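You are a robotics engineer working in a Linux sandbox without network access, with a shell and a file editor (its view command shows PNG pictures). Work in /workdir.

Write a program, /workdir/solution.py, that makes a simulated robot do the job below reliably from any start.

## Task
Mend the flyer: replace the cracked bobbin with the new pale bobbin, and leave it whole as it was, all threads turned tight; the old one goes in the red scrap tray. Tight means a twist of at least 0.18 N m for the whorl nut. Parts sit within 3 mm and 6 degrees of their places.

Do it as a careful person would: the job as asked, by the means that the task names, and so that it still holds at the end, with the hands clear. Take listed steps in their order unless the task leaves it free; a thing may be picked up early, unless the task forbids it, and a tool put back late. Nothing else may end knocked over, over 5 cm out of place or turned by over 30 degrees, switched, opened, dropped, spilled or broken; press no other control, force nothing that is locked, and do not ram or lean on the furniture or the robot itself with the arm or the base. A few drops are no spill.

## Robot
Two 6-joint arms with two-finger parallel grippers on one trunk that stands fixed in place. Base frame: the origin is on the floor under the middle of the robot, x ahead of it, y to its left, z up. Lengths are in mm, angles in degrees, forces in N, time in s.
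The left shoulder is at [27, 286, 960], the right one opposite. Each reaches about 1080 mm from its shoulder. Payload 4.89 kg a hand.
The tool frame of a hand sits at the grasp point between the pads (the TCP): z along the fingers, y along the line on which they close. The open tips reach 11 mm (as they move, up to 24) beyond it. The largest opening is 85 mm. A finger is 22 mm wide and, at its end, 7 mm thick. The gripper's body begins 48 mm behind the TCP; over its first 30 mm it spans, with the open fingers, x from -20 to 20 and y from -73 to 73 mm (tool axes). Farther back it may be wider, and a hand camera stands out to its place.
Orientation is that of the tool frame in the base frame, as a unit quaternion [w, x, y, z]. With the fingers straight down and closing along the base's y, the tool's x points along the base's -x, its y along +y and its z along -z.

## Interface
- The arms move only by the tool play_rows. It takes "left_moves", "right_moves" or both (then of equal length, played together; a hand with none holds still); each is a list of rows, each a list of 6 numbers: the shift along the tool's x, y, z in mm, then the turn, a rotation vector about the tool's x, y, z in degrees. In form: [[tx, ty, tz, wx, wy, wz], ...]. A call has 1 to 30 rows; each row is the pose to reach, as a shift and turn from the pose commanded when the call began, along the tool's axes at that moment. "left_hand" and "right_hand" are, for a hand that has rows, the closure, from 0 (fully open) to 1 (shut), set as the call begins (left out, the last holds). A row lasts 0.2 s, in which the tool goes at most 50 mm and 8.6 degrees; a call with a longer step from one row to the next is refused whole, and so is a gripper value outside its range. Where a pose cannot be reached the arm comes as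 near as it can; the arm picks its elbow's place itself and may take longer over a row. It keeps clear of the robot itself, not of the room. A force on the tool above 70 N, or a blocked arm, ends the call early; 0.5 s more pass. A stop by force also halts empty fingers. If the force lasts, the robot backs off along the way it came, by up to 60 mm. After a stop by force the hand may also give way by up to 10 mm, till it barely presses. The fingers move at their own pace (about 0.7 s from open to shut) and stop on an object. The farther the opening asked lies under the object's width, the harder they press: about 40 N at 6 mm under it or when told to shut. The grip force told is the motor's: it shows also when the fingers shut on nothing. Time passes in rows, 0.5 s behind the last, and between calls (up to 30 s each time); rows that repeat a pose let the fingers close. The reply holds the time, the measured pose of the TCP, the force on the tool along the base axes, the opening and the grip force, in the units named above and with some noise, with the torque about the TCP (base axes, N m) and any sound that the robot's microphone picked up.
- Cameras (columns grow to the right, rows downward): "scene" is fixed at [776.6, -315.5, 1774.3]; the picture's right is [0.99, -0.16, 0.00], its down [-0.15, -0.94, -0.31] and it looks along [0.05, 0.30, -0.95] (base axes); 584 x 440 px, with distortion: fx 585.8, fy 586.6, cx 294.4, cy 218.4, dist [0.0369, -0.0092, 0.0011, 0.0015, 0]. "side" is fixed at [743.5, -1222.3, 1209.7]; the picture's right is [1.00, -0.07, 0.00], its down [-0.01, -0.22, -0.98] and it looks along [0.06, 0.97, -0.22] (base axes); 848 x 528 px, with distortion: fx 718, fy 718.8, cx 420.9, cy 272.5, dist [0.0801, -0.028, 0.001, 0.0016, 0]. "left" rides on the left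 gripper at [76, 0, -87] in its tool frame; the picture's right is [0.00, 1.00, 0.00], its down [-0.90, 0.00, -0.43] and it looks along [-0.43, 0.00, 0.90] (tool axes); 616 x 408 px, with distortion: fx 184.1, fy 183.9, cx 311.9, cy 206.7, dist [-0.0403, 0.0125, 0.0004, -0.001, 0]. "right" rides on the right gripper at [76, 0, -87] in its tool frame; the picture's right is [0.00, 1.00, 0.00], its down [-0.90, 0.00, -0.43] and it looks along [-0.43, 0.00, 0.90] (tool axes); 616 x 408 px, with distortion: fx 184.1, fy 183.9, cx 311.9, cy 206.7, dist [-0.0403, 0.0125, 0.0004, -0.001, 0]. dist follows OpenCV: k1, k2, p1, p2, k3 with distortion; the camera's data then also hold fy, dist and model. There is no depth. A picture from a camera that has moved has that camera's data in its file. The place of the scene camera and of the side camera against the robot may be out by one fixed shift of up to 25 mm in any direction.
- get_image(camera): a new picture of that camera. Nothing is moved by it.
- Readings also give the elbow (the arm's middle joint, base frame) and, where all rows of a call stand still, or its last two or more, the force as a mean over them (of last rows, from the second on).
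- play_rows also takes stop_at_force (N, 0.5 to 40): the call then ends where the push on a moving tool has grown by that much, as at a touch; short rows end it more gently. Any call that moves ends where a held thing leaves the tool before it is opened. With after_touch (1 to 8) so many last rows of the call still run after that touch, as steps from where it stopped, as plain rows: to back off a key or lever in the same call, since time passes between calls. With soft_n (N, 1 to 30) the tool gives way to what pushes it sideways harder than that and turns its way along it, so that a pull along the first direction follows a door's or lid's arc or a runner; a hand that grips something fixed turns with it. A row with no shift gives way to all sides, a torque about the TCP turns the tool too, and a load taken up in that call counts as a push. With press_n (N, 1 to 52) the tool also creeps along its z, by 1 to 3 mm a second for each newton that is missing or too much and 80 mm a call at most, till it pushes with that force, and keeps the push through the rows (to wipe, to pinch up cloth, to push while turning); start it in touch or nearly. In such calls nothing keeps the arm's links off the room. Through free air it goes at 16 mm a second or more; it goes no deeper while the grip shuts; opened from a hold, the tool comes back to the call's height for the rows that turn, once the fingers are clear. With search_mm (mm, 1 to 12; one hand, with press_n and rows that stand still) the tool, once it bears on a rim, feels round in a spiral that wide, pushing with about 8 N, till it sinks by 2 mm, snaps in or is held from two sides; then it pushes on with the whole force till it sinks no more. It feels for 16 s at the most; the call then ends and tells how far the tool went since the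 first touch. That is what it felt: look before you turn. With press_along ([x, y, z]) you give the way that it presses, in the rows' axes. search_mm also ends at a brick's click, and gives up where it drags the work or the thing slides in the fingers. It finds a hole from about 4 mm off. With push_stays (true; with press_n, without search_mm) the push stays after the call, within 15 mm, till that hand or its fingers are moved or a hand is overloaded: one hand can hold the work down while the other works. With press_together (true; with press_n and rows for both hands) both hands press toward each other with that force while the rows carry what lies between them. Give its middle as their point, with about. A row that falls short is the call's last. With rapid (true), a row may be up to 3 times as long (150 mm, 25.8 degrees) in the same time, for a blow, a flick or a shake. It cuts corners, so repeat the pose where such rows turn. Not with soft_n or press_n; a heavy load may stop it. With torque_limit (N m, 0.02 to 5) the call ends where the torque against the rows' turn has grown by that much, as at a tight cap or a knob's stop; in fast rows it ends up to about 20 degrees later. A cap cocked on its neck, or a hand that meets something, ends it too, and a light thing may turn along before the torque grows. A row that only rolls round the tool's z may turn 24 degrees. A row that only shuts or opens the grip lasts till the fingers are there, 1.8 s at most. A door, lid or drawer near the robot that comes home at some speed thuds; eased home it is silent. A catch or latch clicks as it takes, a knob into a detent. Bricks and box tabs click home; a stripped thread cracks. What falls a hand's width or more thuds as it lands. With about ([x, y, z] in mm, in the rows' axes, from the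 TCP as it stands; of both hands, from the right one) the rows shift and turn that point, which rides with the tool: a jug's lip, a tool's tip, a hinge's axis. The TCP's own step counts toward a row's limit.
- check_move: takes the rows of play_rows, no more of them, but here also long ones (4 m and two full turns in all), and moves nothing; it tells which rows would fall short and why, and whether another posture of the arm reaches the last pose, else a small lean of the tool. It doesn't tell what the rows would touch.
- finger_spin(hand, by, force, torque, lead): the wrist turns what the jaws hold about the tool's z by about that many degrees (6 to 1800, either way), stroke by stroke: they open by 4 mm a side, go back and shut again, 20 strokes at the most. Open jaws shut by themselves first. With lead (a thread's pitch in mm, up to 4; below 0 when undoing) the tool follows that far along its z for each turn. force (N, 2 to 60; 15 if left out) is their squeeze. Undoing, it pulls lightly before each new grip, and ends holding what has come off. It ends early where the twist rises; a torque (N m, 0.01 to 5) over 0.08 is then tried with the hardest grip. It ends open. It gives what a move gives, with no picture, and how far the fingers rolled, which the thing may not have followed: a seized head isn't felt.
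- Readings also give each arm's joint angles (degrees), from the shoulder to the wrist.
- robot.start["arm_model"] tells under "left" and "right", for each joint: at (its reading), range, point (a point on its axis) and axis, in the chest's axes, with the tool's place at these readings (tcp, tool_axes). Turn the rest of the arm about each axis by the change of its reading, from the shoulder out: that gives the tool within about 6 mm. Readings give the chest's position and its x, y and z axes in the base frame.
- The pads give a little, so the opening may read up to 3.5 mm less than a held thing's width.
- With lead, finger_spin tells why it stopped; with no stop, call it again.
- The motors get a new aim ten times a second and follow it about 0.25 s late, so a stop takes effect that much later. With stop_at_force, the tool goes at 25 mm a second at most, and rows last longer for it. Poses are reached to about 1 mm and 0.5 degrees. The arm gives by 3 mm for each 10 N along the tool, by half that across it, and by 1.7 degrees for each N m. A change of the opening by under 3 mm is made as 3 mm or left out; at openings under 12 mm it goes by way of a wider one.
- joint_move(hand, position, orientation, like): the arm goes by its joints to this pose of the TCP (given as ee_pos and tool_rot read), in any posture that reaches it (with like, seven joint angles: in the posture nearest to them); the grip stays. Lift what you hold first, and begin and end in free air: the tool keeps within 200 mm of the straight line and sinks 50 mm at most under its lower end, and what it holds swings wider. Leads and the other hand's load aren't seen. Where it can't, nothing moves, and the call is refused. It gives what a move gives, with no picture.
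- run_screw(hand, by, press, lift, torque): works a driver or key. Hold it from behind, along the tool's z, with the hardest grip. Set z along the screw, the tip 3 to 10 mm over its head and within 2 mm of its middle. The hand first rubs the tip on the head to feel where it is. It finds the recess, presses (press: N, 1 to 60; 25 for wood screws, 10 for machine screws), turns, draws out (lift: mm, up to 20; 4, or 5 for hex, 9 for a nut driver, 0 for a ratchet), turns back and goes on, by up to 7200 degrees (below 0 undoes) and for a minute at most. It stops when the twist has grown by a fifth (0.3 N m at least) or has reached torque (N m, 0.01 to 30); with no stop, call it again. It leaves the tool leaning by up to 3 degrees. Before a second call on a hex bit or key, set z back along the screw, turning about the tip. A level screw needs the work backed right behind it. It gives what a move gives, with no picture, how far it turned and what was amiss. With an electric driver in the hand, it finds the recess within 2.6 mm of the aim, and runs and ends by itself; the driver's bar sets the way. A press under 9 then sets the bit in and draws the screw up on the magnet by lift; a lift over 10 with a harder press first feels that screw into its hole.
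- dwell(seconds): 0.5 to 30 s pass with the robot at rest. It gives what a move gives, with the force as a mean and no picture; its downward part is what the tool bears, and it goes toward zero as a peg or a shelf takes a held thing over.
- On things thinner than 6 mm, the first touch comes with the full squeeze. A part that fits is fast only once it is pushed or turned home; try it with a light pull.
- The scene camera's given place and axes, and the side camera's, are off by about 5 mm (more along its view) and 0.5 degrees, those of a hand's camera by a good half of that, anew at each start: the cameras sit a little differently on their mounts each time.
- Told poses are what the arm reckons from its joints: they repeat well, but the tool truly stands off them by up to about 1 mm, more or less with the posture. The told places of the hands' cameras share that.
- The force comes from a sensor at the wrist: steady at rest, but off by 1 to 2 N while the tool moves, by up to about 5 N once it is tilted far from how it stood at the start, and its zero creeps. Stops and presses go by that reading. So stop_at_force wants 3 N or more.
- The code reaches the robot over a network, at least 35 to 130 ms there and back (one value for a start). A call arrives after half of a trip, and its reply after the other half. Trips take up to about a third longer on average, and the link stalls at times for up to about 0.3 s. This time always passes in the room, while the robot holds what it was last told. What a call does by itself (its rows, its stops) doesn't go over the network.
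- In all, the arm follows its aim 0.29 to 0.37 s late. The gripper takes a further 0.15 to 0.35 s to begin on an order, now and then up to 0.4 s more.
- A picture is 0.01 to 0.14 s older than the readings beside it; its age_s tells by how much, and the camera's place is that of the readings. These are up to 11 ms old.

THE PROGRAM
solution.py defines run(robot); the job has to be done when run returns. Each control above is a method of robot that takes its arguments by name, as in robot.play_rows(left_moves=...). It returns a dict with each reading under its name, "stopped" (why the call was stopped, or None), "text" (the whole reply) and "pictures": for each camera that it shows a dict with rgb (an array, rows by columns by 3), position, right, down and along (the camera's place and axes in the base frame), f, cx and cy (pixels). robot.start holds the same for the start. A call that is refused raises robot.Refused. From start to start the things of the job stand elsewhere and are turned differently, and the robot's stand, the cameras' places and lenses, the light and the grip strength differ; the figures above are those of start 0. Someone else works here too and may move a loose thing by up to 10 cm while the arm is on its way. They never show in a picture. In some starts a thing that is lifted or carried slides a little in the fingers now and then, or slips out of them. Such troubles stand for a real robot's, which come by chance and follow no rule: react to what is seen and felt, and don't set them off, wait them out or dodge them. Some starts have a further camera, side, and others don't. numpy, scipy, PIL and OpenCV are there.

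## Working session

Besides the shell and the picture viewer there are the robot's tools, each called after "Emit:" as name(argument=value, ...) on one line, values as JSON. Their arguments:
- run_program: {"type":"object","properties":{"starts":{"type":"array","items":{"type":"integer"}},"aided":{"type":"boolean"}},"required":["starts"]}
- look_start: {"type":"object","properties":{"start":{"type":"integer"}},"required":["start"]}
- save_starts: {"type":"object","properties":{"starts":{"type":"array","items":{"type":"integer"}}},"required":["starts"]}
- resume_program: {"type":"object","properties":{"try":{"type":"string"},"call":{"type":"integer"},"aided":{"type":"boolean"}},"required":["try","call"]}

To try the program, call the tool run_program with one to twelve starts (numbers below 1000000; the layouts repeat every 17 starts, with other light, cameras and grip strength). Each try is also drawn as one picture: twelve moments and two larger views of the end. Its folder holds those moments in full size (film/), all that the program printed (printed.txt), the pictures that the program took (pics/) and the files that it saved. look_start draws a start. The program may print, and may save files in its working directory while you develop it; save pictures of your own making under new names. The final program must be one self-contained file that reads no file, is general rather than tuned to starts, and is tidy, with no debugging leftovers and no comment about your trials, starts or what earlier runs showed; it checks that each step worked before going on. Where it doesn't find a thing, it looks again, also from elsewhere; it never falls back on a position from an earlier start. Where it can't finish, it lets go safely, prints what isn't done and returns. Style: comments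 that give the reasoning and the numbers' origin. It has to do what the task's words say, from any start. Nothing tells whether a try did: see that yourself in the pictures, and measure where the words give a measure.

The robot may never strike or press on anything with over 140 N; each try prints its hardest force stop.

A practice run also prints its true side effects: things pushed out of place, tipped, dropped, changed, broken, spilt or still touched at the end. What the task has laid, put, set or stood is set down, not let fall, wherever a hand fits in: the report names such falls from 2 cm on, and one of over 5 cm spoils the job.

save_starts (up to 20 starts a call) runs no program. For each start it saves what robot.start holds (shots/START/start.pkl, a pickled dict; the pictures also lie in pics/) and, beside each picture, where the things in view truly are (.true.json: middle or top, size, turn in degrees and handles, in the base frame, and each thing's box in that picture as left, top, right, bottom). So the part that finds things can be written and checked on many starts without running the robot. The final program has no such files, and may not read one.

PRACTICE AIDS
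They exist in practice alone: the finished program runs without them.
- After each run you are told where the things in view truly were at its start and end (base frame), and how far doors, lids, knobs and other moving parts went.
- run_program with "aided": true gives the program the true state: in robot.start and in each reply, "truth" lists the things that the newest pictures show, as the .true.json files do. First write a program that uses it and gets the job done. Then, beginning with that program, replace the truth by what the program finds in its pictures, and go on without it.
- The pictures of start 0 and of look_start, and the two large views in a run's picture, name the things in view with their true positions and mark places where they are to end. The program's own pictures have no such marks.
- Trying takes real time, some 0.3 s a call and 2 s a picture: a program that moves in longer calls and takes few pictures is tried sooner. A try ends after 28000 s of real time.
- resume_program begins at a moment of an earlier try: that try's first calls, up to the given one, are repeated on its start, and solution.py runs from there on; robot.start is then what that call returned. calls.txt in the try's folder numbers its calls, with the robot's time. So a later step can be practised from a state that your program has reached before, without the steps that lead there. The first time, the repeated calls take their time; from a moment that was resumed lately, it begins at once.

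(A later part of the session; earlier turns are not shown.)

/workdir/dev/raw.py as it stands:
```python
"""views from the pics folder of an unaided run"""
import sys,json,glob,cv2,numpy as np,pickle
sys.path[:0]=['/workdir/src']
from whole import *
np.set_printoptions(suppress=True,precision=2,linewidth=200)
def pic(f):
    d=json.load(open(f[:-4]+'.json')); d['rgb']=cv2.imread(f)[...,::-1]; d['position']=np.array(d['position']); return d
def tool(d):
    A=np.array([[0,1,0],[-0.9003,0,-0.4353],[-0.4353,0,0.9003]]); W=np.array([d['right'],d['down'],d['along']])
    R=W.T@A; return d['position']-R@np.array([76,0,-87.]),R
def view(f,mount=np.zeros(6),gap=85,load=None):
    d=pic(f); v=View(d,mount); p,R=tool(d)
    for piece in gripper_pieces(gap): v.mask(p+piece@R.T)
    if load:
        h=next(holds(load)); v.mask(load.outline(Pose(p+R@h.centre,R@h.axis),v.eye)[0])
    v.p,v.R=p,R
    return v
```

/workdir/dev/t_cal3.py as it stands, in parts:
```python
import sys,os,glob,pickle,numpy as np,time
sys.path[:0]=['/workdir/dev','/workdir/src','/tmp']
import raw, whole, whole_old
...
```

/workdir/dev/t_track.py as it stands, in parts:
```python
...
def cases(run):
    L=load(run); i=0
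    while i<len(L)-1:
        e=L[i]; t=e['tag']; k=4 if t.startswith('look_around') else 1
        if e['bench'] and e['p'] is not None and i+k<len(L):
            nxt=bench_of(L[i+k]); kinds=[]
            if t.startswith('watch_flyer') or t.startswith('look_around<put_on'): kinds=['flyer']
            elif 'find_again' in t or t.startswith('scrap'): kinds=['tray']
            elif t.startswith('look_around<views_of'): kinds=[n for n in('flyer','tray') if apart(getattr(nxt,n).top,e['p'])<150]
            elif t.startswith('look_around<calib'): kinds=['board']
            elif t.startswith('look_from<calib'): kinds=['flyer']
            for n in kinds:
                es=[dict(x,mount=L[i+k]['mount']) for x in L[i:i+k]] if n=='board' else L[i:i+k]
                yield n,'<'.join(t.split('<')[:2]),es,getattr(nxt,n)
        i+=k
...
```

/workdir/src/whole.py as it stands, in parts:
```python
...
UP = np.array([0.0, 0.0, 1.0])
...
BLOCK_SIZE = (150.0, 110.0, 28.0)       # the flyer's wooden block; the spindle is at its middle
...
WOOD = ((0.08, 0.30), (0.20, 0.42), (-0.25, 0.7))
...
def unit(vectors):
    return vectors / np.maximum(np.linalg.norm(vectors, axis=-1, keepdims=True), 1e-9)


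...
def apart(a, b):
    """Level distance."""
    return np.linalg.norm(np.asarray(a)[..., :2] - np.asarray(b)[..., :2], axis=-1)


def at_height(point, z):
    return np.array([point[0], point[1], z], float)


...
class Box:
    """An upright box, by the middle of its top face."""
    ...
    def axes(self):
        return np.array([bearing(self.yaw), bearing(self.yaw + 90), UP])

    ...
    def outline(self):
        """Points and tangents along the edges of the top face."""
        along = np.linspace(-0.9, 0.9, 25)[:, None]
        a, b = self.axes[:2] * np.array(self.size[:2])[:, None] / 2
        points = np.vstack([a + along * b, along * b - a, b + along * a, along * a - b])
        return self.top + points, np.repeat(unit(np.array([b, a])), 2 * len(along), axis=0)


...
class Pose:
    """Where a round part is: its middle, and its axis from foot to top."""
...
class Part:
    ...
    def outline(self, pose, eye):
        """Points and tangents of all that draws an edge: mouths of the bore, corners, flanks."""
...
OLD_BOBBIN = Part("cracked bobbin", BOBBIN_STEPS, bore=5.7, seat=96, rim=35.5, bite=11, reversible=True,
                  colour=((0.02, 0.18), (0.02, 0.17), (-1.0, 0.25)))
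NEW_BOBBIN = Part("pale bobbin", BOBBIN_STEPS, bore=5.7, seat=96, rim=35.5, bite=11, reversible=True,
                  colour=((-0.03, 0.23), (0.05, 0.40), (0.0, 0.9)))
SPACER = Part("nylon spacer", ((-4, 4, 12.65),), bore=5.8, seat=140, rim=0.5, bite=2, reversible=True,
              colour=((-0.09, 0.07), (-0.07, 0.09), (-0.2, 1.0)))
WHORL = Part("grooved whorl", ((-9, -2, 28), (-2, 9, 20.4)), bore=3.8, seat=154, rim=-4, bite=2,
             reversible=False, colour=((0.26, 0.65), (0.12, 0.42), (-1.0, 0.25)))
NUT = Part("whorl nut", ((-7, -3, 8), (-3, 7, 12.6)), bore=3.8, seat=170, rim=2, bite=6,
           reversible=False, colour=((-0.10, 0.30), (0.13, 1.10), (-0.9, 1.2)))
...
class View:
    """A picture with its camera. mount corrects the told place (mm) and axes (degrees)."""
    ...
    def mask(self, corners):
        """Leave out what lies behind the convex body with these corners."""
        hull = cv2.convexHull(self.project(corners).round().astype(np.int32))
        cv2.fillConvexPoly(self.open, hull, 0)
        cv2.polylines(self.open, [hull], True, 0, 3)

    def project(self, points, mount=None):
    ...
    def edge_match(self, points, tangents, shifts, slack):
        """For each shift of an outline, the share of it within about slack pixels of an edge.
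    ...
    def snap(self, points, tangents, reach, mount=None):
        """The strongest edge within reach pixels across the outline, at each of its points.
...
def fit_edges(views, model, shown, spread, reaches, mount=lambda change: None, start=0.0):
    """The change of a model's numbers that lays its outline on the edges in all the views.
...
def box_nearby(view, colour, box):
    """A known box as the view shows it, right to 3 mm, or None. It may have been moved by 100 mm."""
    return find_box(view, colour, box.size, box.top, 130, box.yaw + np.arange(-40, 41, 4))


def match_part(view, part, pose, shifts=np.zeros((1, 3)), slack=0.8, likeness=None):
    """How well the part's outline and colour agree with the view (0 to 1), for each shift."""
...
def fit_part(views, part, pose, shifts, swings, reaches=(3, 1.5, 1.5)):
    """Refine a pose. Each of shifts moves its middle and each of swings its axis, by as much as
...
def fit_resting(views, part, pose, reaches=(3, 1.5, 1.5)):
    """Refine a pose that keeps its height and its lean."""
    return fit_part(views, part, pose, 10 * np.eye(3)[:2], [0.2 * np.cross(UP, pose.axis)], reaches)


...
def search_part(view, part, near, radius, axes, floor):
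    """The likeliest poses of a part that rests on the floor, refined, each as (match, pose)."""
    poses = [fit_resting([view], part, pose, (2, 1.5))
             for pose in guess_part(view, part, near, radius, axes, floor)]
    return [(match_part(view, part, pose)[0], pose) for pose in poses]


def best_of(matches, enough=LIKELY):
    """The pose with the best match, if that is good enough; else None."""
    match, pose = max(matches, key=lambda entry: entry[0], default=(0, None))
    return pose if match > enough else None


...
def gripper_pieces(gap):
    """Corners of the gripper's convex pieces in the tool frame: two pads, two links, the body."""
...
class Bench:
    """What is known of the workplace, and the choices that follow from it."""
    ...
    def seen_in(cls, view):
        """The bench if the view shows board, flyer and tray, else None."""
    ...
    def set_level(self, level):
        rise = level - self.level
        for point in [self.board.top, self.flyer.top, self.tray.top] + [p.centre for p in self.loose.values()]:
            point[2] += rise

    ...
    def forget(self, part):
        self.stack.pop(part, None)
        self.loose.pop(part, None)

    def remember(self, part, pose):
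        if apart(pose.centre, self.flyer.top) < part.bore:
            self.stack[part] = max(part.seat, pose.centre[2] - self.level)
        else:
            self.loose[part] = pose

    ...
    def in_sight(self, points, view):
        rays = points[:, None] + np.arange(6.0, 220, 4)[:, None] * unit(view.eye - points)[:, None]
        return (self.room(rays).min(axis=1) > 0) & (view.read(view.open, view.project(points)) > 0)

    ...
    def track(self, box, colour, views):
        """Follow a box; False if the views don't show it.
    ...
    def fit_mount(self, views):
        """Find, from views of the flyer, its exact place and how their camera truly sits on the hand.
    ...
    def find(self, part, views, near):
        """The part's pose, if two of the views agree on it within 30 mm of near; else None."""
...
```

View /tmp/v.png

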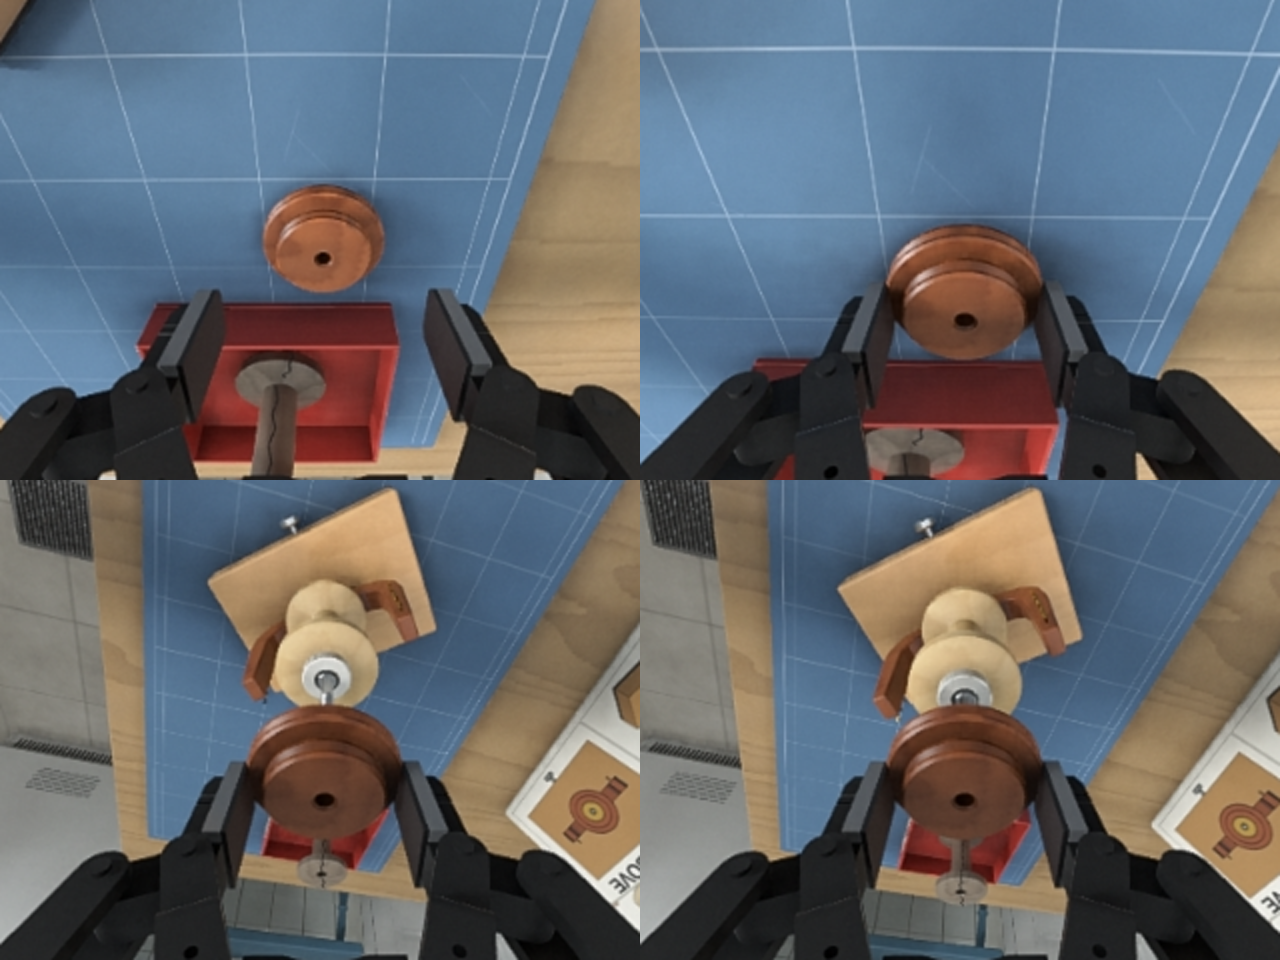

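```bash
cd /workdir && cat dev/s_res.py; ls dev; cat > /tmp/e283.py <<'E'
import sys; sys.path[:0]=['/workdir/dev','/workdir/src']
from raw import *
F=sorted(glob.glob('/workdir/runs/049_start283/pics/*.png')); F=[f for f in F if '/000' not in f]
N=[int(f.split('/')[-1][:3]) for f in F]
def fs(n,k=1): i=N.index(n); return F[i:i+k]
b=Bench.seen_in(View(pic(F[0]))); b.set_level(748)
V=[view(f) for f in fs(11,5)]; b.flyer=box_nearby(V[0],WOOD,b.flyer); print(b.fit_mount(V)); m=V[0].mount; print(m,b.flyer)
for p in (NUT,WHORL,OLD_BOBBIN): b.forget(p)
b.forget(NEW_BOBBIN); b.stack[NEW_BOBBIN]=96
for n,k,gap,load in ((228,4,85,None),(247,1,25,SPACER),(249,2,25,SPACER),(264,4,85,None),(322,1,55,WHORL),(324,1,55,WHORL),(325,1,55,WHORL),(400,4,85,None),(421,2,25,NUT),(499,4,85,None)):
    V=[view(f,m,gap,load) for f in fs(n,k)]; print(n,b.track(b.flyer,WOOD,V),b.flyer.top,round(b.flyer.yaw,1))
V=[view(f,m) for f in fs(303,4)]; p=b.find(WHORL,V,np.array([875,-70,757.])); print(p)
v=view(fs(314)[0],m,72); p=best_of(search_part(v,WHORL,p.centre,30,[UP],lambda _:748)); print(p)
v=view(fs(318)[0],m,55); q=fit_resting([v],WHORL,p); print(q,match_part(v,WHORL,q)); hc,ha=(q.centre-v.p)@v.R,q.axis@v.R; print(hc,ha)
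v=view(fs(324)[0],m,55); q=Pose(v.p+v.R@hc,v.R@ha); print(q,match_part(v,WHORL,q))
r=fit_part([v],WHORL,q,2*np.eye(3),0.1*np.eye(3)); print(r,match_part(v,WHORL,r))
E
python3 /tmp/e283.py
```

```text
def _resume(P, side):
    P.start = {**_pickle.load(open('/workdir/shots/0/start.pkl', 'rb')), **P.start}
    job = Job(P); job.hands.sort(key=lambda h: h.side != side); job.out = [job.main]
    return job, job.main
def _tw(hand, a, n):
    M = []
    for i in range(n): hand.twist(a); M.append(int(round(100 * hand.reading('moment')[2])))
    return M
def _st(P, hand, tag, *a):
    hand.look(); n, f = P.T['whorl nut'], P.T['spinning flyer']
    print('@', tag, *a, 'F', hand.reading('contact_force'), 'gap', hand.gap, 'nut', n['centre'], n['yaw'], n['tilt'], 'flyer', f['centre'], f['yaw'])
def _pull(hand, n=3):
    F = []
    for i in range(n): hand.push(-1); F.append((float(hand.position[2]), float(hand.reading('contact_force')[2])))
    hand.push(n); return F
def _rebuild(P, run, call):
    L = [e for e in _pickle.load(open(f'/workdir/runs/{run}/log.pkl', 'rb')) if e['n'] <= call]
    main = next(e['cam'] for e in L if 'calibrate' in e['tag'])
    job, hand = _resume(P, main); e = L[-1]
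    b = job.bench = Bench(*[Box(t.copy(), y, s) for t, y, s in e['bench']])
    for h in job.hands:
        m = [x['mount'] for x in L if x['cam'] == h.side and x['mount'].any()]
        if m: h.mount, h.calibrated = m[-1], True
    job.out = [h for h in job.hands if h.side == e['cam']] or [hand]
    job.first_scene = View(L[0]['pic'], np.zeros(6))
    job.first_scene.mount[:3] = job.first_scene.axes @ (b.board.top - (Bench.seen_in(job.first_scene) or b).board.top)
    for part in (NUT, WHORL, SPACER, OLD_BOBBIN, NEW_BOBBIN):
        b.forget(part); b.remember(part, Pose(np.array(e['truth'][part.name]['centre']), UP))
    return job, hand, b
base.py
build.sh
cand_039.py
cand_042.py
cand_048.py
col.py
data.py
e1.py
e2.py
e3.py
e4.py
e5.py
e6.py
ed.py
geo.py
good_029.py
good_033.py
good_039.py
good_042.py
good_049.py
harness.py
keep
lst.py
mont.py
odd.py
plans.py
raw.py
rec.sh
replay.py
s_drop.py
s_res.py
s_tight.py
s_x.py
slides.py
slips.py
sum.sh
t_barrel.py
t_box.py
t_cal.py
t_cal2.py
t_cal3.py
t_col.py
t_fall.py
t_flip.py
t_geo.py
t_hold.py
t_inv.py
t_light.py
t_map.py
t_part.py
t_plan.py
t_prop.py
t_seat.py
t_shape.py
t_slide.py
t_slide2.py
t_survey.py
t_track.py
t_track2.py
t_watch.py
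t_wb.py
tl.py
True
[-1.44 -1.75 -5.96 -0.01  0.22  0.12] Box(top=array([691.64, -19.49, 775.74]), yaw=np.float64(83.41903443424675), size=(150.0, 110.0, 28.0))
228 True [690.87 -19.82 775.74] 83.9
247 True [690.11 -19.43 775.74] 84.1
249 True [690.09 -19.42 775.74] 84.1
264 True [690.77 -19.74 775.74] 83.9
322 True [690.66 -19.84 775.74] 83.1
324 True [688.74 -19.88 775.74] 84.1
325 True [688.67 -19.77 775.74] 84.1
400 True [690.7  -19.62 775.74] 83.9
421 True [690.13 -19.31 775.74] 84.0
499 True [690.53 -19.88 775.74] 83.6
Pose(centre=array([876.96, -70.07, 757.  ]), axis=array([0., 0., 1.]))
Pose(centre=array([877.79, -70.72, 757.  ]), axis=array([0., 0., 1.]))
Pose(centre=array([878.53, -70.52, 757.  ]), axis=array([0., 0., 1.])) [0.76]
[ 1.27 -0.92 15.22] [-0.17 -0.01 -0.99]
Pose(centre=array([690.68, -19.84, 946.05]), axis=array([-0., -0.,  1.])) [0.7]
Pose(centre=array([691.29, -20.3 , 944.79]), axis=array([-0.01,  0.01,  1.  ])) [0.68]
```

```bash
cd /workdir && cat dev/t_track2.py | head -40; cat >> /tmp/e283.py <<'E'
ims=[]
for n in (322,325):
    v=view(fs(n)[0],m,55,WHORL); box=Box(np.array([690.7,-19.7,775.74]),83.9,BLOCK_SIZE)
    print('eye in block axes',(v.eye-box.top)@box.axes.T)
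    S=7; x0,y0=245,85
    im=cv2.resize(np.ascontiguousarray(v.picture['rgb'][y0:y0+115,x0:x0+135,::-1]),None,fx=S,fy=S,interpolation=cv2.INTER_CUBIC)
    P,T=box.outline(); ok=b.in_sight(P,v); E,Nn=v.snap(P,T,3)
    for p,e,o,nn in zip(v.project(P),E,ok,Nn):
        if o:
            cv2.circle(im,tuple(((p-(x0,y0)+.5)*S).astype(int).tolist()),2,(0,255,0),-1)
            if nn.any(): cv2.circle(im,tuple(((e-(x0,y0)+.5)*S).astype(int).tolist()),2,(0,0,255),-1)
    ims.append(im)
cv2.imwrite('/tmp/v.png',np.hstack(ims))
E
python3 /tmp/e283.py | tail -2
```

```text
import sys; sys.path[:0]=['/workdir/dev']
from t_track import *
def relight(e,g):
    p=dict(e['pic']); p['rgb']=np.clip(p['rgb']*g,0,255).astype(np.uint8); return dict(e,pic=p)
if __name__=='__main__':
  res=collections.defaultdict(list)
  for run in [r for r in RUNS if r.startswith(sys.argv[1])]:
    for n,t,es,true in cases(run):
        for mode in ('same','light','moved','moved+light'):
            if n=='board' and 'moved' in mode: continue
            g=rng.choice([0.6,1.15,1.3])*(1+rng.uniform(-.05,.05,3)) if 'light' in mode else 1.
            views=[mkv(relight(e,g)) for e in es]; b=full(es[0]); box=getattr(b,n)
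            if 'moved' in mode: box.top=true.top+rng.uniform(5,100)*bearing(rng.uniform(0,360)); box.yaw=true.yaw+rng.uniform(-30,30)
            ok=b.track(box,{'flyer':WOOD,'tray':RED,'board':BLUE}[n],views)
            res[n,t,mode].append(apart(box.top,true.top) if ok else np.nan)
  for k,v in res.items():
    v=np.array(v); print(k,len(v),'lost',np.isnan(v).sum(),'median %.2f'%np.nanmedian(v),np.sort(v[~np.isnan(v)])[-4:])
eye in block axes [ 38.75  89.27 283.7 ]
eye in block axes [ 38.63  87.54 262.41]
```

View /tmp/v.png

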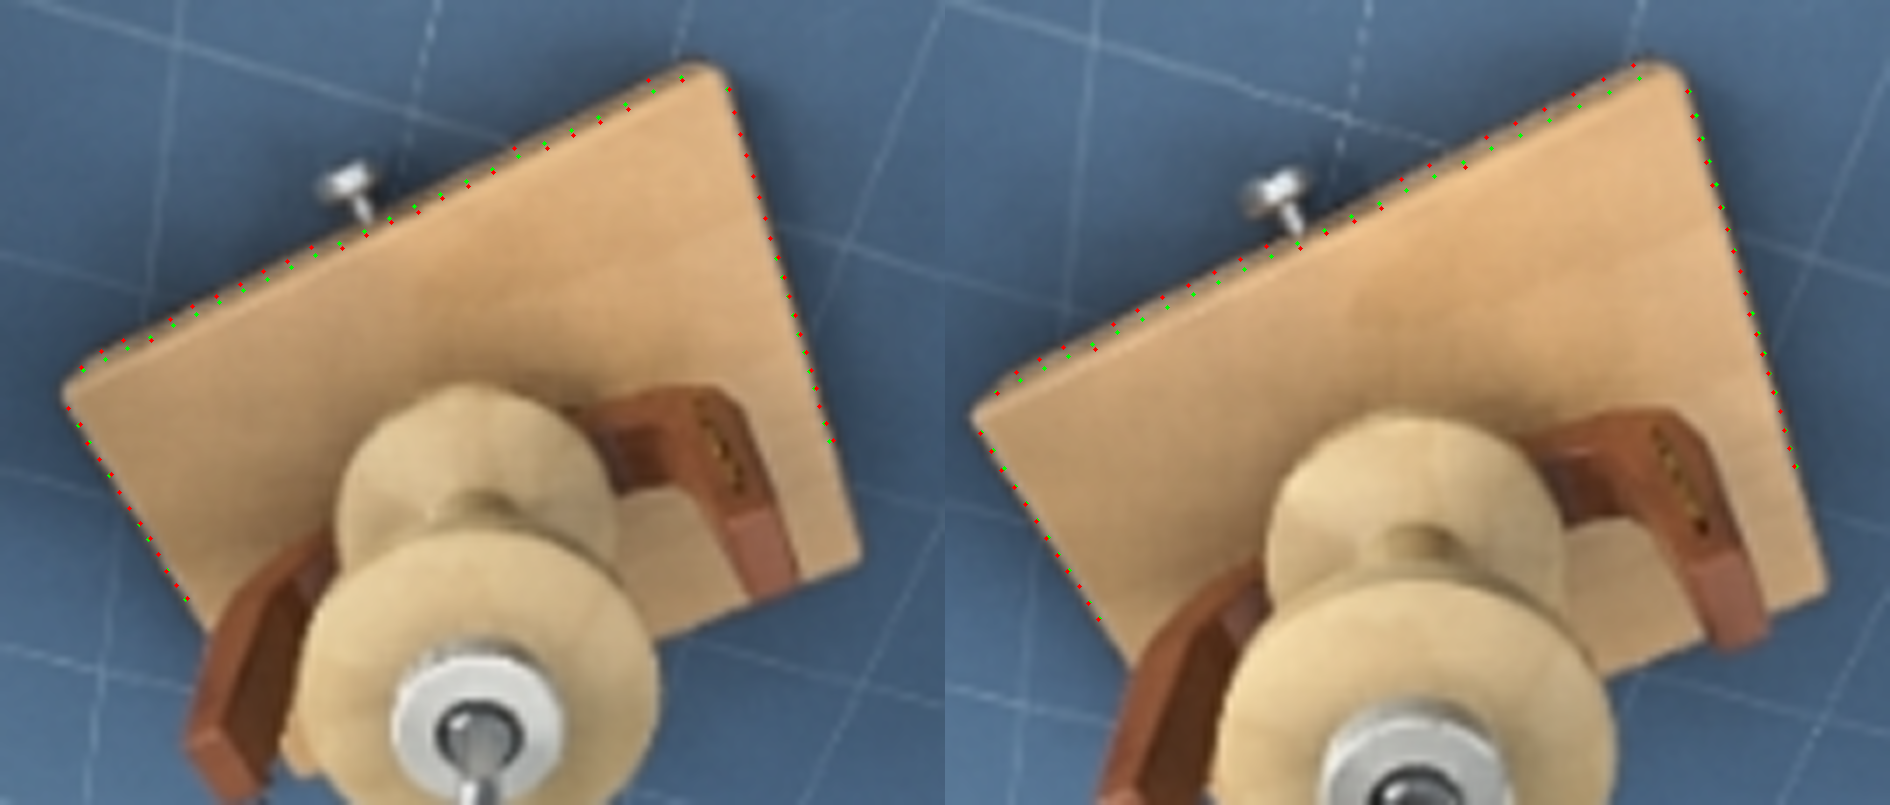

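```bash
cd /workdir && cat > dev/t_sil.py <<'E'
import sys,glob,pickle,numpy as np
sys.path[:0]=['/workdir/dev','/workdir/src']
import whole as W
from whole import *
np.set_printoptions(suppress=True,precision=2,linewidth=200)
DROP=float(sys.argv[1])
def outline(box,eye=None):
    along = np.linspace(-0.9, 0.9, 25)[:, None]
    a, b = box.axes[:2] * np.array(box.size[:2])[:, None] / 2
    P=[]
    for out,side in ((a,b),(-a,b),(b,a),(-b,a)):
        low = eye is not None and (eye-box.top-out)@out>0
        P.append(box.top+out+along*side-low*DROP*UP)
    return np.vstack(P), np.repeat(unit(np.array([b, a])), 2 * len(along), axis=0)
Box.outline=outline
def fit_box(self, rough, views):
    def moved(change): return Box(rough.top + (*change[:2], 0), rough.yaw + change[2], rough.size)
    def match(view):
        points, tangents = fine.outline(view.eye)
        shown = self.in_sight(points, view)
        return view.edge_match(points[shown], tangents[shown], np.zeros((1, 3)), 1.0)[0]
    fine = moved(fit_edges(views, lambda change, view: moved(change).outline(view.eye), lambda change, view, points: self.in_sight(at_top(points,rough), view), np.array([10, 10, 5]), (5, 3, 1.5, 1.5)))
    return np.median([match(view) for view in views]), fine
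def at_top(P,box): P=P.copy(); P[:,2]=box.top[2]; return P
Bench.fit_box=fit_box
def mk(e,m,load=None):
    v=View(e['pic'],m)
    for piece in gripper_pieces(e['gap']): v.mask(e['p']+piece@e['R'].T)
    if load: v.mask(load.outline(Pose(np.array(e['truth'][load.name]['centre']),UP),v.eye)[0])
    return v
R=[];M=[]
for f in sorted(glob.glob('/workdir/runs/04[5-7]*/log.pkl')):
    if '046_start248' in f: continue
    L=pickle.load(open(f,'rb')); ref=None; line=[]; i=0
    while i<len(L):
        e=L[i]; i+=1
        if not e['bench']: continue
        b=Bench(*[Box(t.copy(),y,s) for t,y,s in e['bench']]); load=None
        for part in (NUT,WHORL,SPACER,OLD_BOBBIN,NEW_BOBBIN):
            if part.name not in e['truth']: continue
            c=np.array(e['truth'][part.name]['centre']); b.forget(part)
            if c[2]>930: load=part
            else: b.remember(part,Pose(c,UP))
        if e['tag'].startswith('look_around<put_on'):
            b.track(b.flyer,WOOD,[mk(x,e['mount']) for x in L[i-1:i+3]]); ref=b.flyer.top.copy(); i+=3
        elif e['tag'].startswith('watch_flyer<slide_on') and ref is not None:
            v=mk(e,e['mount'],load); ok=b.track(b.flyer,WOOD,[v]); d=b.flyer.top-ref; M.append(b.fit_box(b.flyer,[v])[0])
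            R.append((apart(d,0*d),d@unit(at_height(v.eye-ref,0)))); line.append(f'{R[-1][0]:.1f}'+'!'*(not ok))
    print(f.split('/')[-2],*line,flush=True)
R=np.array(R); print('DROP',DROP,len(R),'mean',R.mean(0),'p90',np.percentile(R[:,0],90),np.sort(R[:,0])[-5:],'match',np.sort(M)[:5],np.median(M))
E
(python3 dev/t_sil.py 0 > /tmp/s0.txt 2>&1 & python3 dev/t_sil.py 26 > /tmp/s26.txt 2>&1; wait); paste /tmp/s0.txt /tmp/s26.txt | cut -c1-260
```

```text
045_start238 0.3 0.4 0.8 0.9 0.2 0.4	045_start238 0.3 0.2 0.6 0.8 0.5 0.4
045_start239 0.3 0.3 0.1 0.3 0.4 0.3	045_start239 0.5 0.6 1.4 1.8 0.7 0.6
045_start240 0.6 0.5 1.0 0.6 0.7 0.5	045_start240 0.5 1.3 1.3 1.1 2.2 2.1
045_start241 0.3 0.3 0.6 0.2 0.4 0.6	045_start241 1.4 1.4 1.1 1.4 1.1 1.3
045_start242 0.5 0.3 0.6 0.6 0.4 0.4	045_start242 1.0 1.0 1.0 1.1 0.4 0.9
045_start243 0.1 0.1 0.3 0.5 0.1 0.2	045_start243 0.1 0.1 0.3 0.5 0.1 0.1
045_start244 0.8 0.2 0.8 0.4 0.8 0.5	045_start244 0.7 0.6 0.4 0.6 0.6 0.2
045_start245 0.2 0.3 0.2 0.2 0.2 0.2	045_start245 1.7 1.6 1.2 1.9 1.7 1.9
045_start246 0.3 0.4 0.3 0.2 0.3 0.2	045_start246 0.4 0.5 1.4 1.5 0.3 0.2
046_start247 0.4 0.8 0.2 0.2 0.4 0.4	046_start247 1.0 0.9 0.2 0.2 1.1 1.1
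046_start249 0.2 0.3 0.5 0.3 0.4 0.2	046_start249 1.2 0.9 0.6 0.7 0.9 0.9
046_start250 0.2 0.3 0.7 0.6 0.4 0.5	046_start250 1.6 1.5 1.1 0.9 1.1 1.4
046_start251 0.3 0.2 0.4 0.8 0.2 0.7	046_start251 1.5 1.4 1.4 1.0 1.5 1.1
046_start252 0.4 0.3 0.0 0.2 0.3 0.2	046_start252 0.4 0.4 0.4 0.4 0.4 0.3
046_start253 0.3 0.2 0.5 0.1 0.3 0.2	046_start253 0.6 0.5 0.7 0.6 0.4 0.3
046_start254 0.4 0.3 0.2 0.2 0.1 0.2	046_start254 0.4 0.3 0.2 0.2 0.1 0.2
046_start255 0.2 0.4 0.3 0.4 0.3 0.6	046_start255 0.6 0.6 1.1 1.3 0.5 0.7
047_start248 0.7 0.4 0.5 0.6 0.3 0.1	047_start248 0.9 0.5 0.6 0.8 0.6 0.5
047_start256 0.1 0.2 0.2 0.1 0.1 0.1	047_start256 0.1 0.2 0.2 0.1 1.9 2.3
047_start257 0.3 0.3 0.2 0.3 0.2 0.2	047_start257 0.5 0.5 0.7 0.6 1.2 1.3
047_start260 0.2 0.2 0.2 0.5 0.3 0.3	047_start260 0.2 0.3 0.2 0.6 0.4 0.3
047_start263 0.2 0.5 0.5 0.8 0.3 0.4	047_start263 0.1 0.5 0.9 0.7 0.3 0.4
047_start268 0.3 0.2 0.3 0.9 0.6 0.7	047_start268 1.2 1.4 1.1 0.9 0.8 1.0
DROP 0.0 138 mean [0.36 0.07] p90 0.6597092997035926 [0.82 0.83 0.87 0.93 0.98] match [0.88 0.9  0.91 0.91 0.91] 0.9663177113295424	DROP 26.0 138 mean [ 0.8  -0.72] p90 1.4613660214386202 [1.91 1.92 2.12 2.17 2.27] match [0.87 0.89 0.89 0.89 0.9 ] 0.9750474468
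```

```bash
cd /workdir && cat > dev/stacks.py <<'E'
"""montage of the finished stack in unaided runs"""
import sys; sys.path[:0]=['/workdir/dev','/workdir/src']
from raw import *
ims=[]
for d in sorted(sum((glob.glob(f'/workdir/runs/{a}_*') for a in sys.argv[1:]),[])):
    F=[f for f in sorted(glob.glob(d+'/pics/*.png')) if '/000' not in f and 'scene' not in f]
    D=[pic(f) for f in F]; P=[tool(x)[0] for x in D]; main=F[0].split('_')[-1]
    top=P[5]
    I=[i for i in range(len(F)) if F[i].endswith(main) and apart(P[i],top)<15 and abs(P[i][2]-955)<4][-4:]
    v=View(D[I[1]]); c=v.project(at_height(top,885)).round().astype(int)
    im=cv2.resize(np.ascontiguousarray(D[I[1]]['rgb'][c[1]-55:c[1]+55,c[0]-50:c[0]+50,::-1]),None,fx=2.5,fy=2.5,interpolation=cv2.INTER_CUBIC)
    cv2.putText(im,d.split('start')[-1],(4,20),0,0.7,(255,255,255),2); ims.append(im)
while len(ims)%6: ims.append(0*ims[0])
cv2.imwrite('/tmp/v.png',np.vstack([np.hstack(ims[i:i+6]) for i in range(0,len(ims),6)]))
E
python3 dev/stacks.py 048 049
```

```text
(no output)
```

View /tmp/v.png

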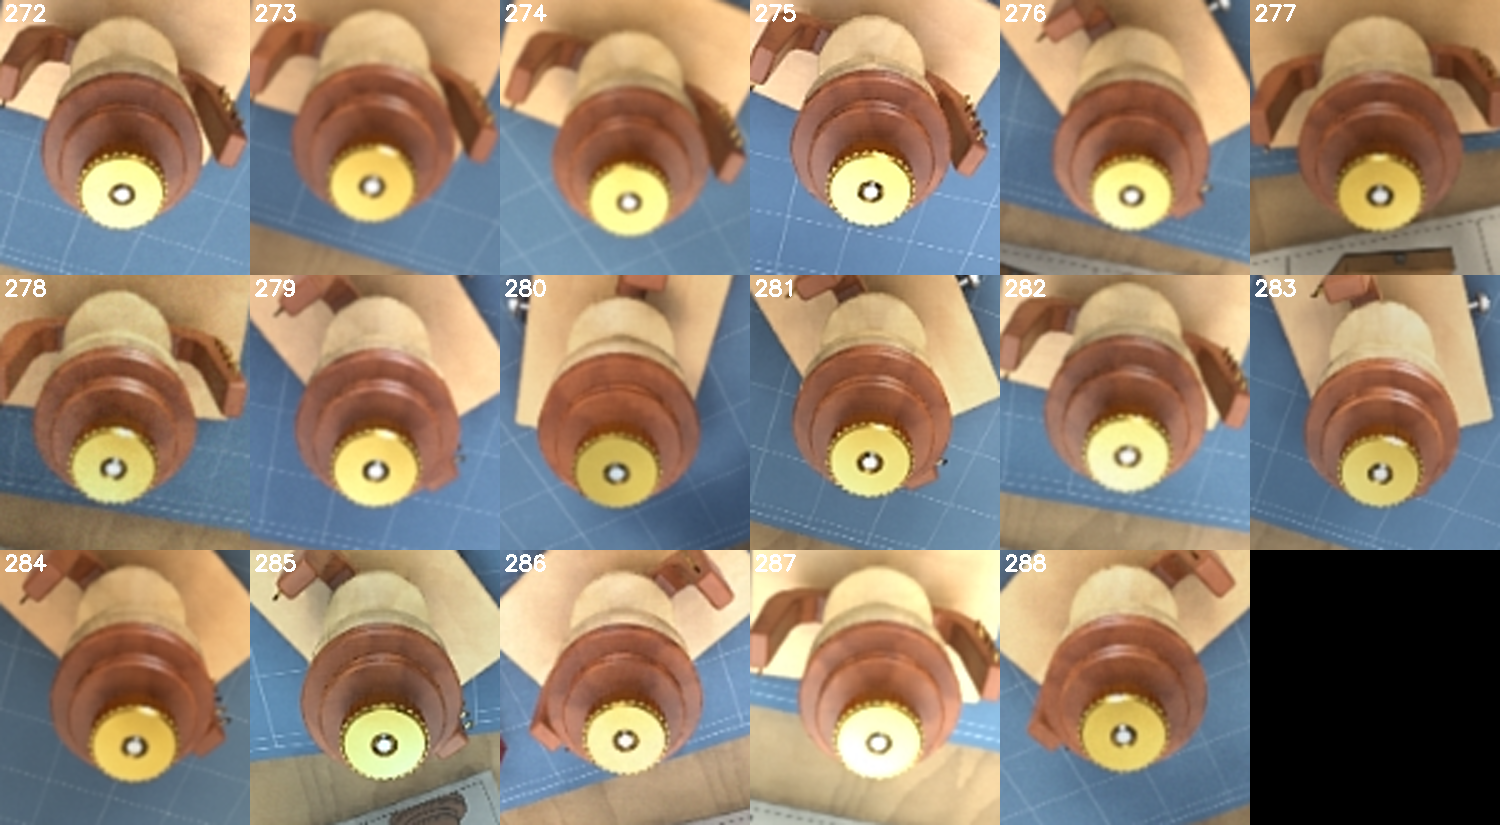

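Emit:
run_program(starts=[50011,50012,50013,50014,50015,50016,50017,50018,50019])

```text
start 50011: the program ran to its end; ended at 642 s after 383 calls; force stops 0; side effects: none; picture: runs/050_start50011/film.png
truly, at the start (base frame, mm): spinning flyer middle [726.0, 4.0, 836.0], turned -23.0 degrees; pale bobbin middle [606.0, 237.0, 788.0], turned 135.0 degrees; nylon spacer middle [728.0, 10.0, 888.0], turned -23.0 degrees; grooved whorl middle [728.0, 10.0, 902.0], turned -23.0 degrees; whorl nut middle [728.0, 10.0, 918.0], turned -23.0 degrees; cracked bobbin middle [728.0, 10.0, 844.0], turned -23.0 degrees; red scrap tray top [871.0, -117.0, 752.0], turned -136.0 degrees; blue work board middle [668.0, 20.0, 744.0], turned -46.0 degrees
truly, at the end (base frame, mm): spinning flyer middle [725.0, 4.0, 836.0], turned -24.0 degrees; pale bobbin middle [727.0, 10.0, 844.0], turned 126.0 degrees; nylon spacer middle [728.0, 10.0, 888.0], turned -23.0 degrees; grooved whorl middle [728.0, 10.0, 902.0], turned -23.0 degrees; whorl nut middle [728.0, 10.0, 918.0], turned 2.0 degrees; cracked bobbin middle [871.0, -115.0, 792.0], turned -23.0 degrees; red scrap tray top [871.0, -117.0, 752.0], turned -136.0 degrees
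The whorl nut is turned on with 0.37 N m.
The flyer is mended, and the cracked bobbin is in the scrap tray.

start 50012: the program ran to its end; ended at 737 s after 390 calls; force stops 0; side effects: none; picture: runs/050_start50012/film.png
truly, at the start (base frame, mm): spinning flyer middle [798.0, -75.0, 836.0], turned -38.0 degrees; pale bobbin middle [712.0, 109.0, 788.0], turned -151.0 degrees; grooved whorl middle [802.0, -70.0, 902.0], turned -38.0 degrees; whorl nut middle [802.0, -70.0, 918.0], turned -38.0 degrees; cracked bobbin middle [802.0, -70.0, 844.0], turned -38.0 degrees; red scrap tray top [909.0, -193.0, 752.0], turned -132.0 degrees
truly, at the end (base frame, mm): spinning flyer middle [798.0, -76.0, 836.0], turned -38.0 degrees; pale bobbin middle [802.0, -71.0, 844.0], turned 165.0 degrees; grooved whorl middle [802.0, -71.0, 902.0], turned -38.0 degrees; whorl nut middle [802.0, -71.0, 918.0], turned 0.0 degrees; cracked bobbin middle [908.0, -193.0, 792.0], turned -39.0 degrees; red scrap tray top [909.0, -193.0, 752.0], turned -132.0 degrees
The whorl nut is turned on with 0.38 N m.
The flyer is mended, and the cracked bobbin is in the scrap tray.

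start 50013: the program ran to its end; ended at 663 s after 354 calls; force stops 0; side effects: none; picture: runs/050_start50013/film.png
truly, at the start (base frame, mm): spinning flyer middle [720.0, 0.0, 836.0], turned -21.0 degrees; pale bobbin middle [652.0, 272.0, 788.0], turned -97.0 degrees; grooved whorl middle [723.0, 6.0, 902.0], turned -21.0 degrees; whorl nut middle [723.0, 6.0, 918.0], turned -21.0 degrees; cracked bobbin middle [723.0, 6.0, 844.0], turned -21.0 degrees; red scrap tray top [985.0, -125.0, 752.0], turned -133.0 degrees
truly, at the end (base frame, mm): spinning flyer middle [721.0, 0.0, 836.0], turned -21.0 degrees; pale bobbin middle [723.0, 6.0, 844.0], turned -113.0 degrees; grooved whorl middle [723.0, 6.0, 902.0], turned -67.0 degrees; whorl nut middle [723.0, 6.0, 918.0], turned 42.0 degrees; cracked bobbin middle [981.0, -126.0, 792.0], turned 0.0 degrees; red scrap tray top [985.0, -125.0, 752.0], turned -133.0 degrees
The whorl nut is turned on with 0.37 N m.
The flyer is mended, and the cracked bobbin is in the scrap tray.

start 50014: the program ran to its end; ended at 584 s after 342 calls; force stops 0; side effects: none; picture: runs/050_start50014/film.png
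truly, at the start (base frame, mm): spinning flyer middle [764.0, -48.0, 836.0], turned -45.0 degrees; pale bobbin middle [856.0, 84.0, 788.0], turned 9.0 degrees; nylon spacer middle [768.0, -43.0, 888.0], turned -45.0 degrees; grooved whorl middle [768.0, -43.0, 902.0], turned -45.0 degrees; whorl nut middle [768.0, -43.0, 918.0], turned -45.0 degrees; cracked bobbin middle [768.0, -43.0, 844.0], turned -45.0 degrees; red scrap tray top [953.0, -110.0, 752.0], turned -137.0 degrees
truly, at the end (base frame, mm): spinning flyer middle [764.0, -48.0, 836.0], turned -46.0 degrees; pale bobbin middle [768.0, -43.0, 844.0], turned -51.0 degrees; nylon spacer middle [768.0, -44.0, 888.0], turned -46.0 degrees; grooved whorl middle [768.0, -43.0, 902.0], turned -44.0 degrees; whorl nut middle [768.0, -44.0, 918.0], turned 7.0 degrees; cracked bobbin middle [951.0, -110.0, 792.0], turned -29.0 degrees; red scrap tray top [953.0, -110.0, 752.0], turned -137.0 degrees
The whorl nut is turned on with 0.39 N m.
The flyer is mended, and the cracked bobbin is in the scrap tray.

start 50015: the program ran to its end; ended at 631 s after 381 calls; force stops 0; side effects: none; picture: runs/050_start50015/film.png
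truly, at the start (base frame, mm): spinning flyer middle [724.0, -13.0, 836.0], turned -41.0 degrees; pale bobbin middle [599.0, 256.0, 788.0], turned -136.0 degrees; nylon spacer middle [728.0, -8.0, 888.0], turned -41.0 degrees; grooved whorl middle [728.0, -8.0, 902.0], turned -41.0 degrees; whorl nut middle [728.0, -8.0, 918.0], turned -41.0 degrees; cracked bobbin middle [728.0, -8.0, 844.0], turned -41.0 degrees; red scrap tray top [905.0, -112.0, 752.0], turned -134.0 degrees; blue work board middle [699.0, 20.0, 744.0], turned -44.0 degrees
truly, at the end (base frame, mm): spinning flyer middle [723.0, -14.0, 836.0], turned -41.0 degrees; pale bobbin middle [728.0, -8.0, 844.0], turned 150.0 degrees; nylon spacer middle [727.0, -9.0, 888.0], turned -42.0 degrees; grooved whorl middle [727.0, -9.0, 902.0], turned -43.0 degrees; whorl nut middle [728.0, -9.0, 918.0], turned 4.0 degrees; cracked bobbin middle [905.0, -115.0, 792.0], turned -26.0 degrees; red scrap tray top [905.0, -112.0, 752.0], turned -134.0 degrees
The whorl nut is turned on with 0.42 N m.
The flyer is mended, and the cracked bobbin is in the scrap tray.

start 50016: the program ran to its end; ended at 614 s after 355 calls; force stops 0; side effects: none; picture: runs/050_start50016/film.png
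truly, at the start (base frame, mm): spinning flyer middle [571.0, 34.0, 836.0], turned -92.0 degrees; pale bobbin middle [633.0, 187.0, 788.0], turned 16.0 degrees; nylon spacer middle [578.0, 34.0, 888.0], turned -92.0 degrees; grooved whorl middle [578.0, 34.0, 902.0], turned -92.0 degrees; whorl nut middle [578.0, 34.0, 918.0], turned -92.0 degrees; cracked bobbin middle [578.0, 34.0, 844.0], turned -92.0 degrees; red scrap tray top [871.0, -79.0, 752.0], turned -131.0 degrees; blue work board middle [658.0, 41.0, 744.0], turned -41.0 degrees; flyer leaflet middle [910.0, 275.0, 873.0], turned -54.0 degrees; scrap tray middle [871.0, -79.0, 763.0], turned -41.0 degrees
truly, at the end (base frame, mm): spinning flyer middle [572.0, 34.0, 836.0], turned -93.0 degrees; pale bobbin middle [578.0, 33.0, 844.0], turned -41.0 degrees; nylon spacer middle [579.0, 33.0, 888.0], turned -92.0 degrees; grooved whorl middle [578.0, 34.0, 902.0], turned -97.0 degrees; whorl nut middle [578.0, 34.0, 918.0], turned -37.0 degrees; cracked bobbin middle [870.0, -78.0, 792.0], turned -62.0 degrees; red scrap tray top [871.0, -79.0, 752.0], turned -131.0 degrees
The whorl nut is turned on with 0.44 N m.
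The flyer is mended, and the cracked bobbin is in the scrap tray.

start 50017: the program ran to its end; ended at 719 s after 408 calls; force stops 0; side effects: none; picture: runs/050_start50017/film.png
truly, at the start (base frame, mm): spinning flyer middle [774.0, -63.0, 836.0], turned -55.0 degrees; pale bobbin middle [820.0, 126.0, 788.0], turned -27.0 degrees; nylon spacer middle [779.0, -59.0, 888.0], turned -55.0 degrees; grooved whorl middle [779.0, -59.0, 902.0], turned -55.0 degrees; whorl nut middle [779.0, -59.0, 918.0], turned -55.0 degrees; cracked bobbin middle [779.0, -59.0, 844.0], turned -55.0 degrees; red scrap tray top [1008.0, -133.0, 752.0], turned -133.0 degrees
truly, at the end (base frame, mm): spinning flyer middle [772.0, -65.0, 836.0], turned -56.0 degrees; pale bobbin middle [777.0, -61.0, 844.0], turned -103.0 degrees; nylon spacer middle [777.0, -61.0, 888.0], turned -56.0 degrees; grooved whorl middle [777.0, -61.0, 902.0], turned -59.0 degrees; whorl nut middle [777.0, -61.0, 918.0], turned -79.0 degrees; cracked bobbin middle [1007.0, -135.0, 792.0], turned -9.0 degrees; red scrap tray top [1008.0, -133.0, 752.0], turned -133.0 degrees
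Setback: the whorl nut has slipped out of the fingers.
Setback: the grooved whorl has slipped out of the fingers.
The whorl nut is turned on with 0.37 N m.
The flyer is mended, and the cracked bobbin is in the scrap tray.

start 50018: the program ran to its end; ended at 636 s after 349 calls; force stops 0; side effects: none; picture: runs/050_start50018/film.png
truly, at the start (base frame, mm): spinning flyer middle [459.0, -477.0, 836.0], turned -130.0 degrees; pale bobbin middle [494.0, -318.0, 788.0], turned 117.0 degrees; nylon spacer middle [463.0, -481.0, 888.0], turned -130.0 degrees; grooved whorl middle [463.0, -481.0, 902.0], turned -130.0 degrees; whorl nut middle [463.0, -481.0, 918.0], turned -130.0 degrees; cracked bobbin middle [463.0, -481.0, 844.0], turned -130.0 degrees; red scrap tray top [486.0, -684.0, 752.0], turned 180.0 degrees; scrap tray middle [486.0, -684.0, 763.0], turned -90.0 degrees; flyer leaflet middle [745.0, -546.0, 873.0], turned -86.0 degrees; blue work board middle [437.0, -444.0, 744.0], turned -90.0 degrees
truly, at the end (base frame, mm): spinning flyer middle [458.0, -476.0, 836.0], turned -131.0 degrees; pale bobbin middle [463.0, -480.0, 844.0], turned 146.0 degrees; nylon spacer middle [463.0, -480.0, 888.0], turned -132.0 degrees; grooved whorl middle [463.0, -480.0, 902.0], turned -132.0 degrees; whorl nut middle [463.0, -481.0, 918.0], turned -81.0 degrees; cracked bobbin middle [484.0, -682.0, 792.0], turned -145.0 degrees; red scrap tray top [486.0, -684.0, 752.0], turned 180.0 degrees; blue work board middle [438.0, -443.0, 744.0], turned -90.0 degrees
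The whorl nut is turned on with 0.37 N m.
The flyer is mended, and the cracked bobbin is in the scrap tray.

start 50019: the program ran to its end; ended at 705 s after 397 calls; force stops 0; side effects: none; picture: runs/050_start50019/film.png
truly, at the start (base frame, mm): spinning flyer middle [836.0, 161.0, 836.0], turned -47.0 degrees; pale bobbin middle [628.0, 354.0, 788.0], turned -19.0 degrees; nylon spacer middle [841.0, 165.0, 888.0], turned -47.0 degrees; grooved whorl middle [841.0, 165.0, 902.0], turned -47.0 degrees; whorl nut middle [841.0, 165.0, 918.0], turned -47.0 degrees; cracked bobbin middle [841.0, 165.0, 844.0], turned -47.0 degrees; red scrap tray top [968.0, -14.0, 752.0], turned -136.0 degrees
truly, at the end (base frame, mm): spinning flyer middle [836.0, 161.0, 836.0], turned -47.0 degrees; pale bobbin middle [840.0, 165.0, 844.0], turned -49.0 degrees; nylon spacer middle [841.0, 165.0, 888.0], turned -47.0 degrees; grooved whorl middle [840.0, 166.0, 902.0], turned -48.0 degrees; whorl nut middle [841.0, 166.0, 918.0], turned -21.0 degrees; cracked bobbin middle [965.0, -14.0, 792.0], turned -62.0 degrees; red scrap tray top [968.0, -14.0, 752.0], turned -136.0 degrees
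The whorl nut is turned on with 0.40 N m.
The flyer is mended, and the cracked bobbin is in the scrap tray.
```

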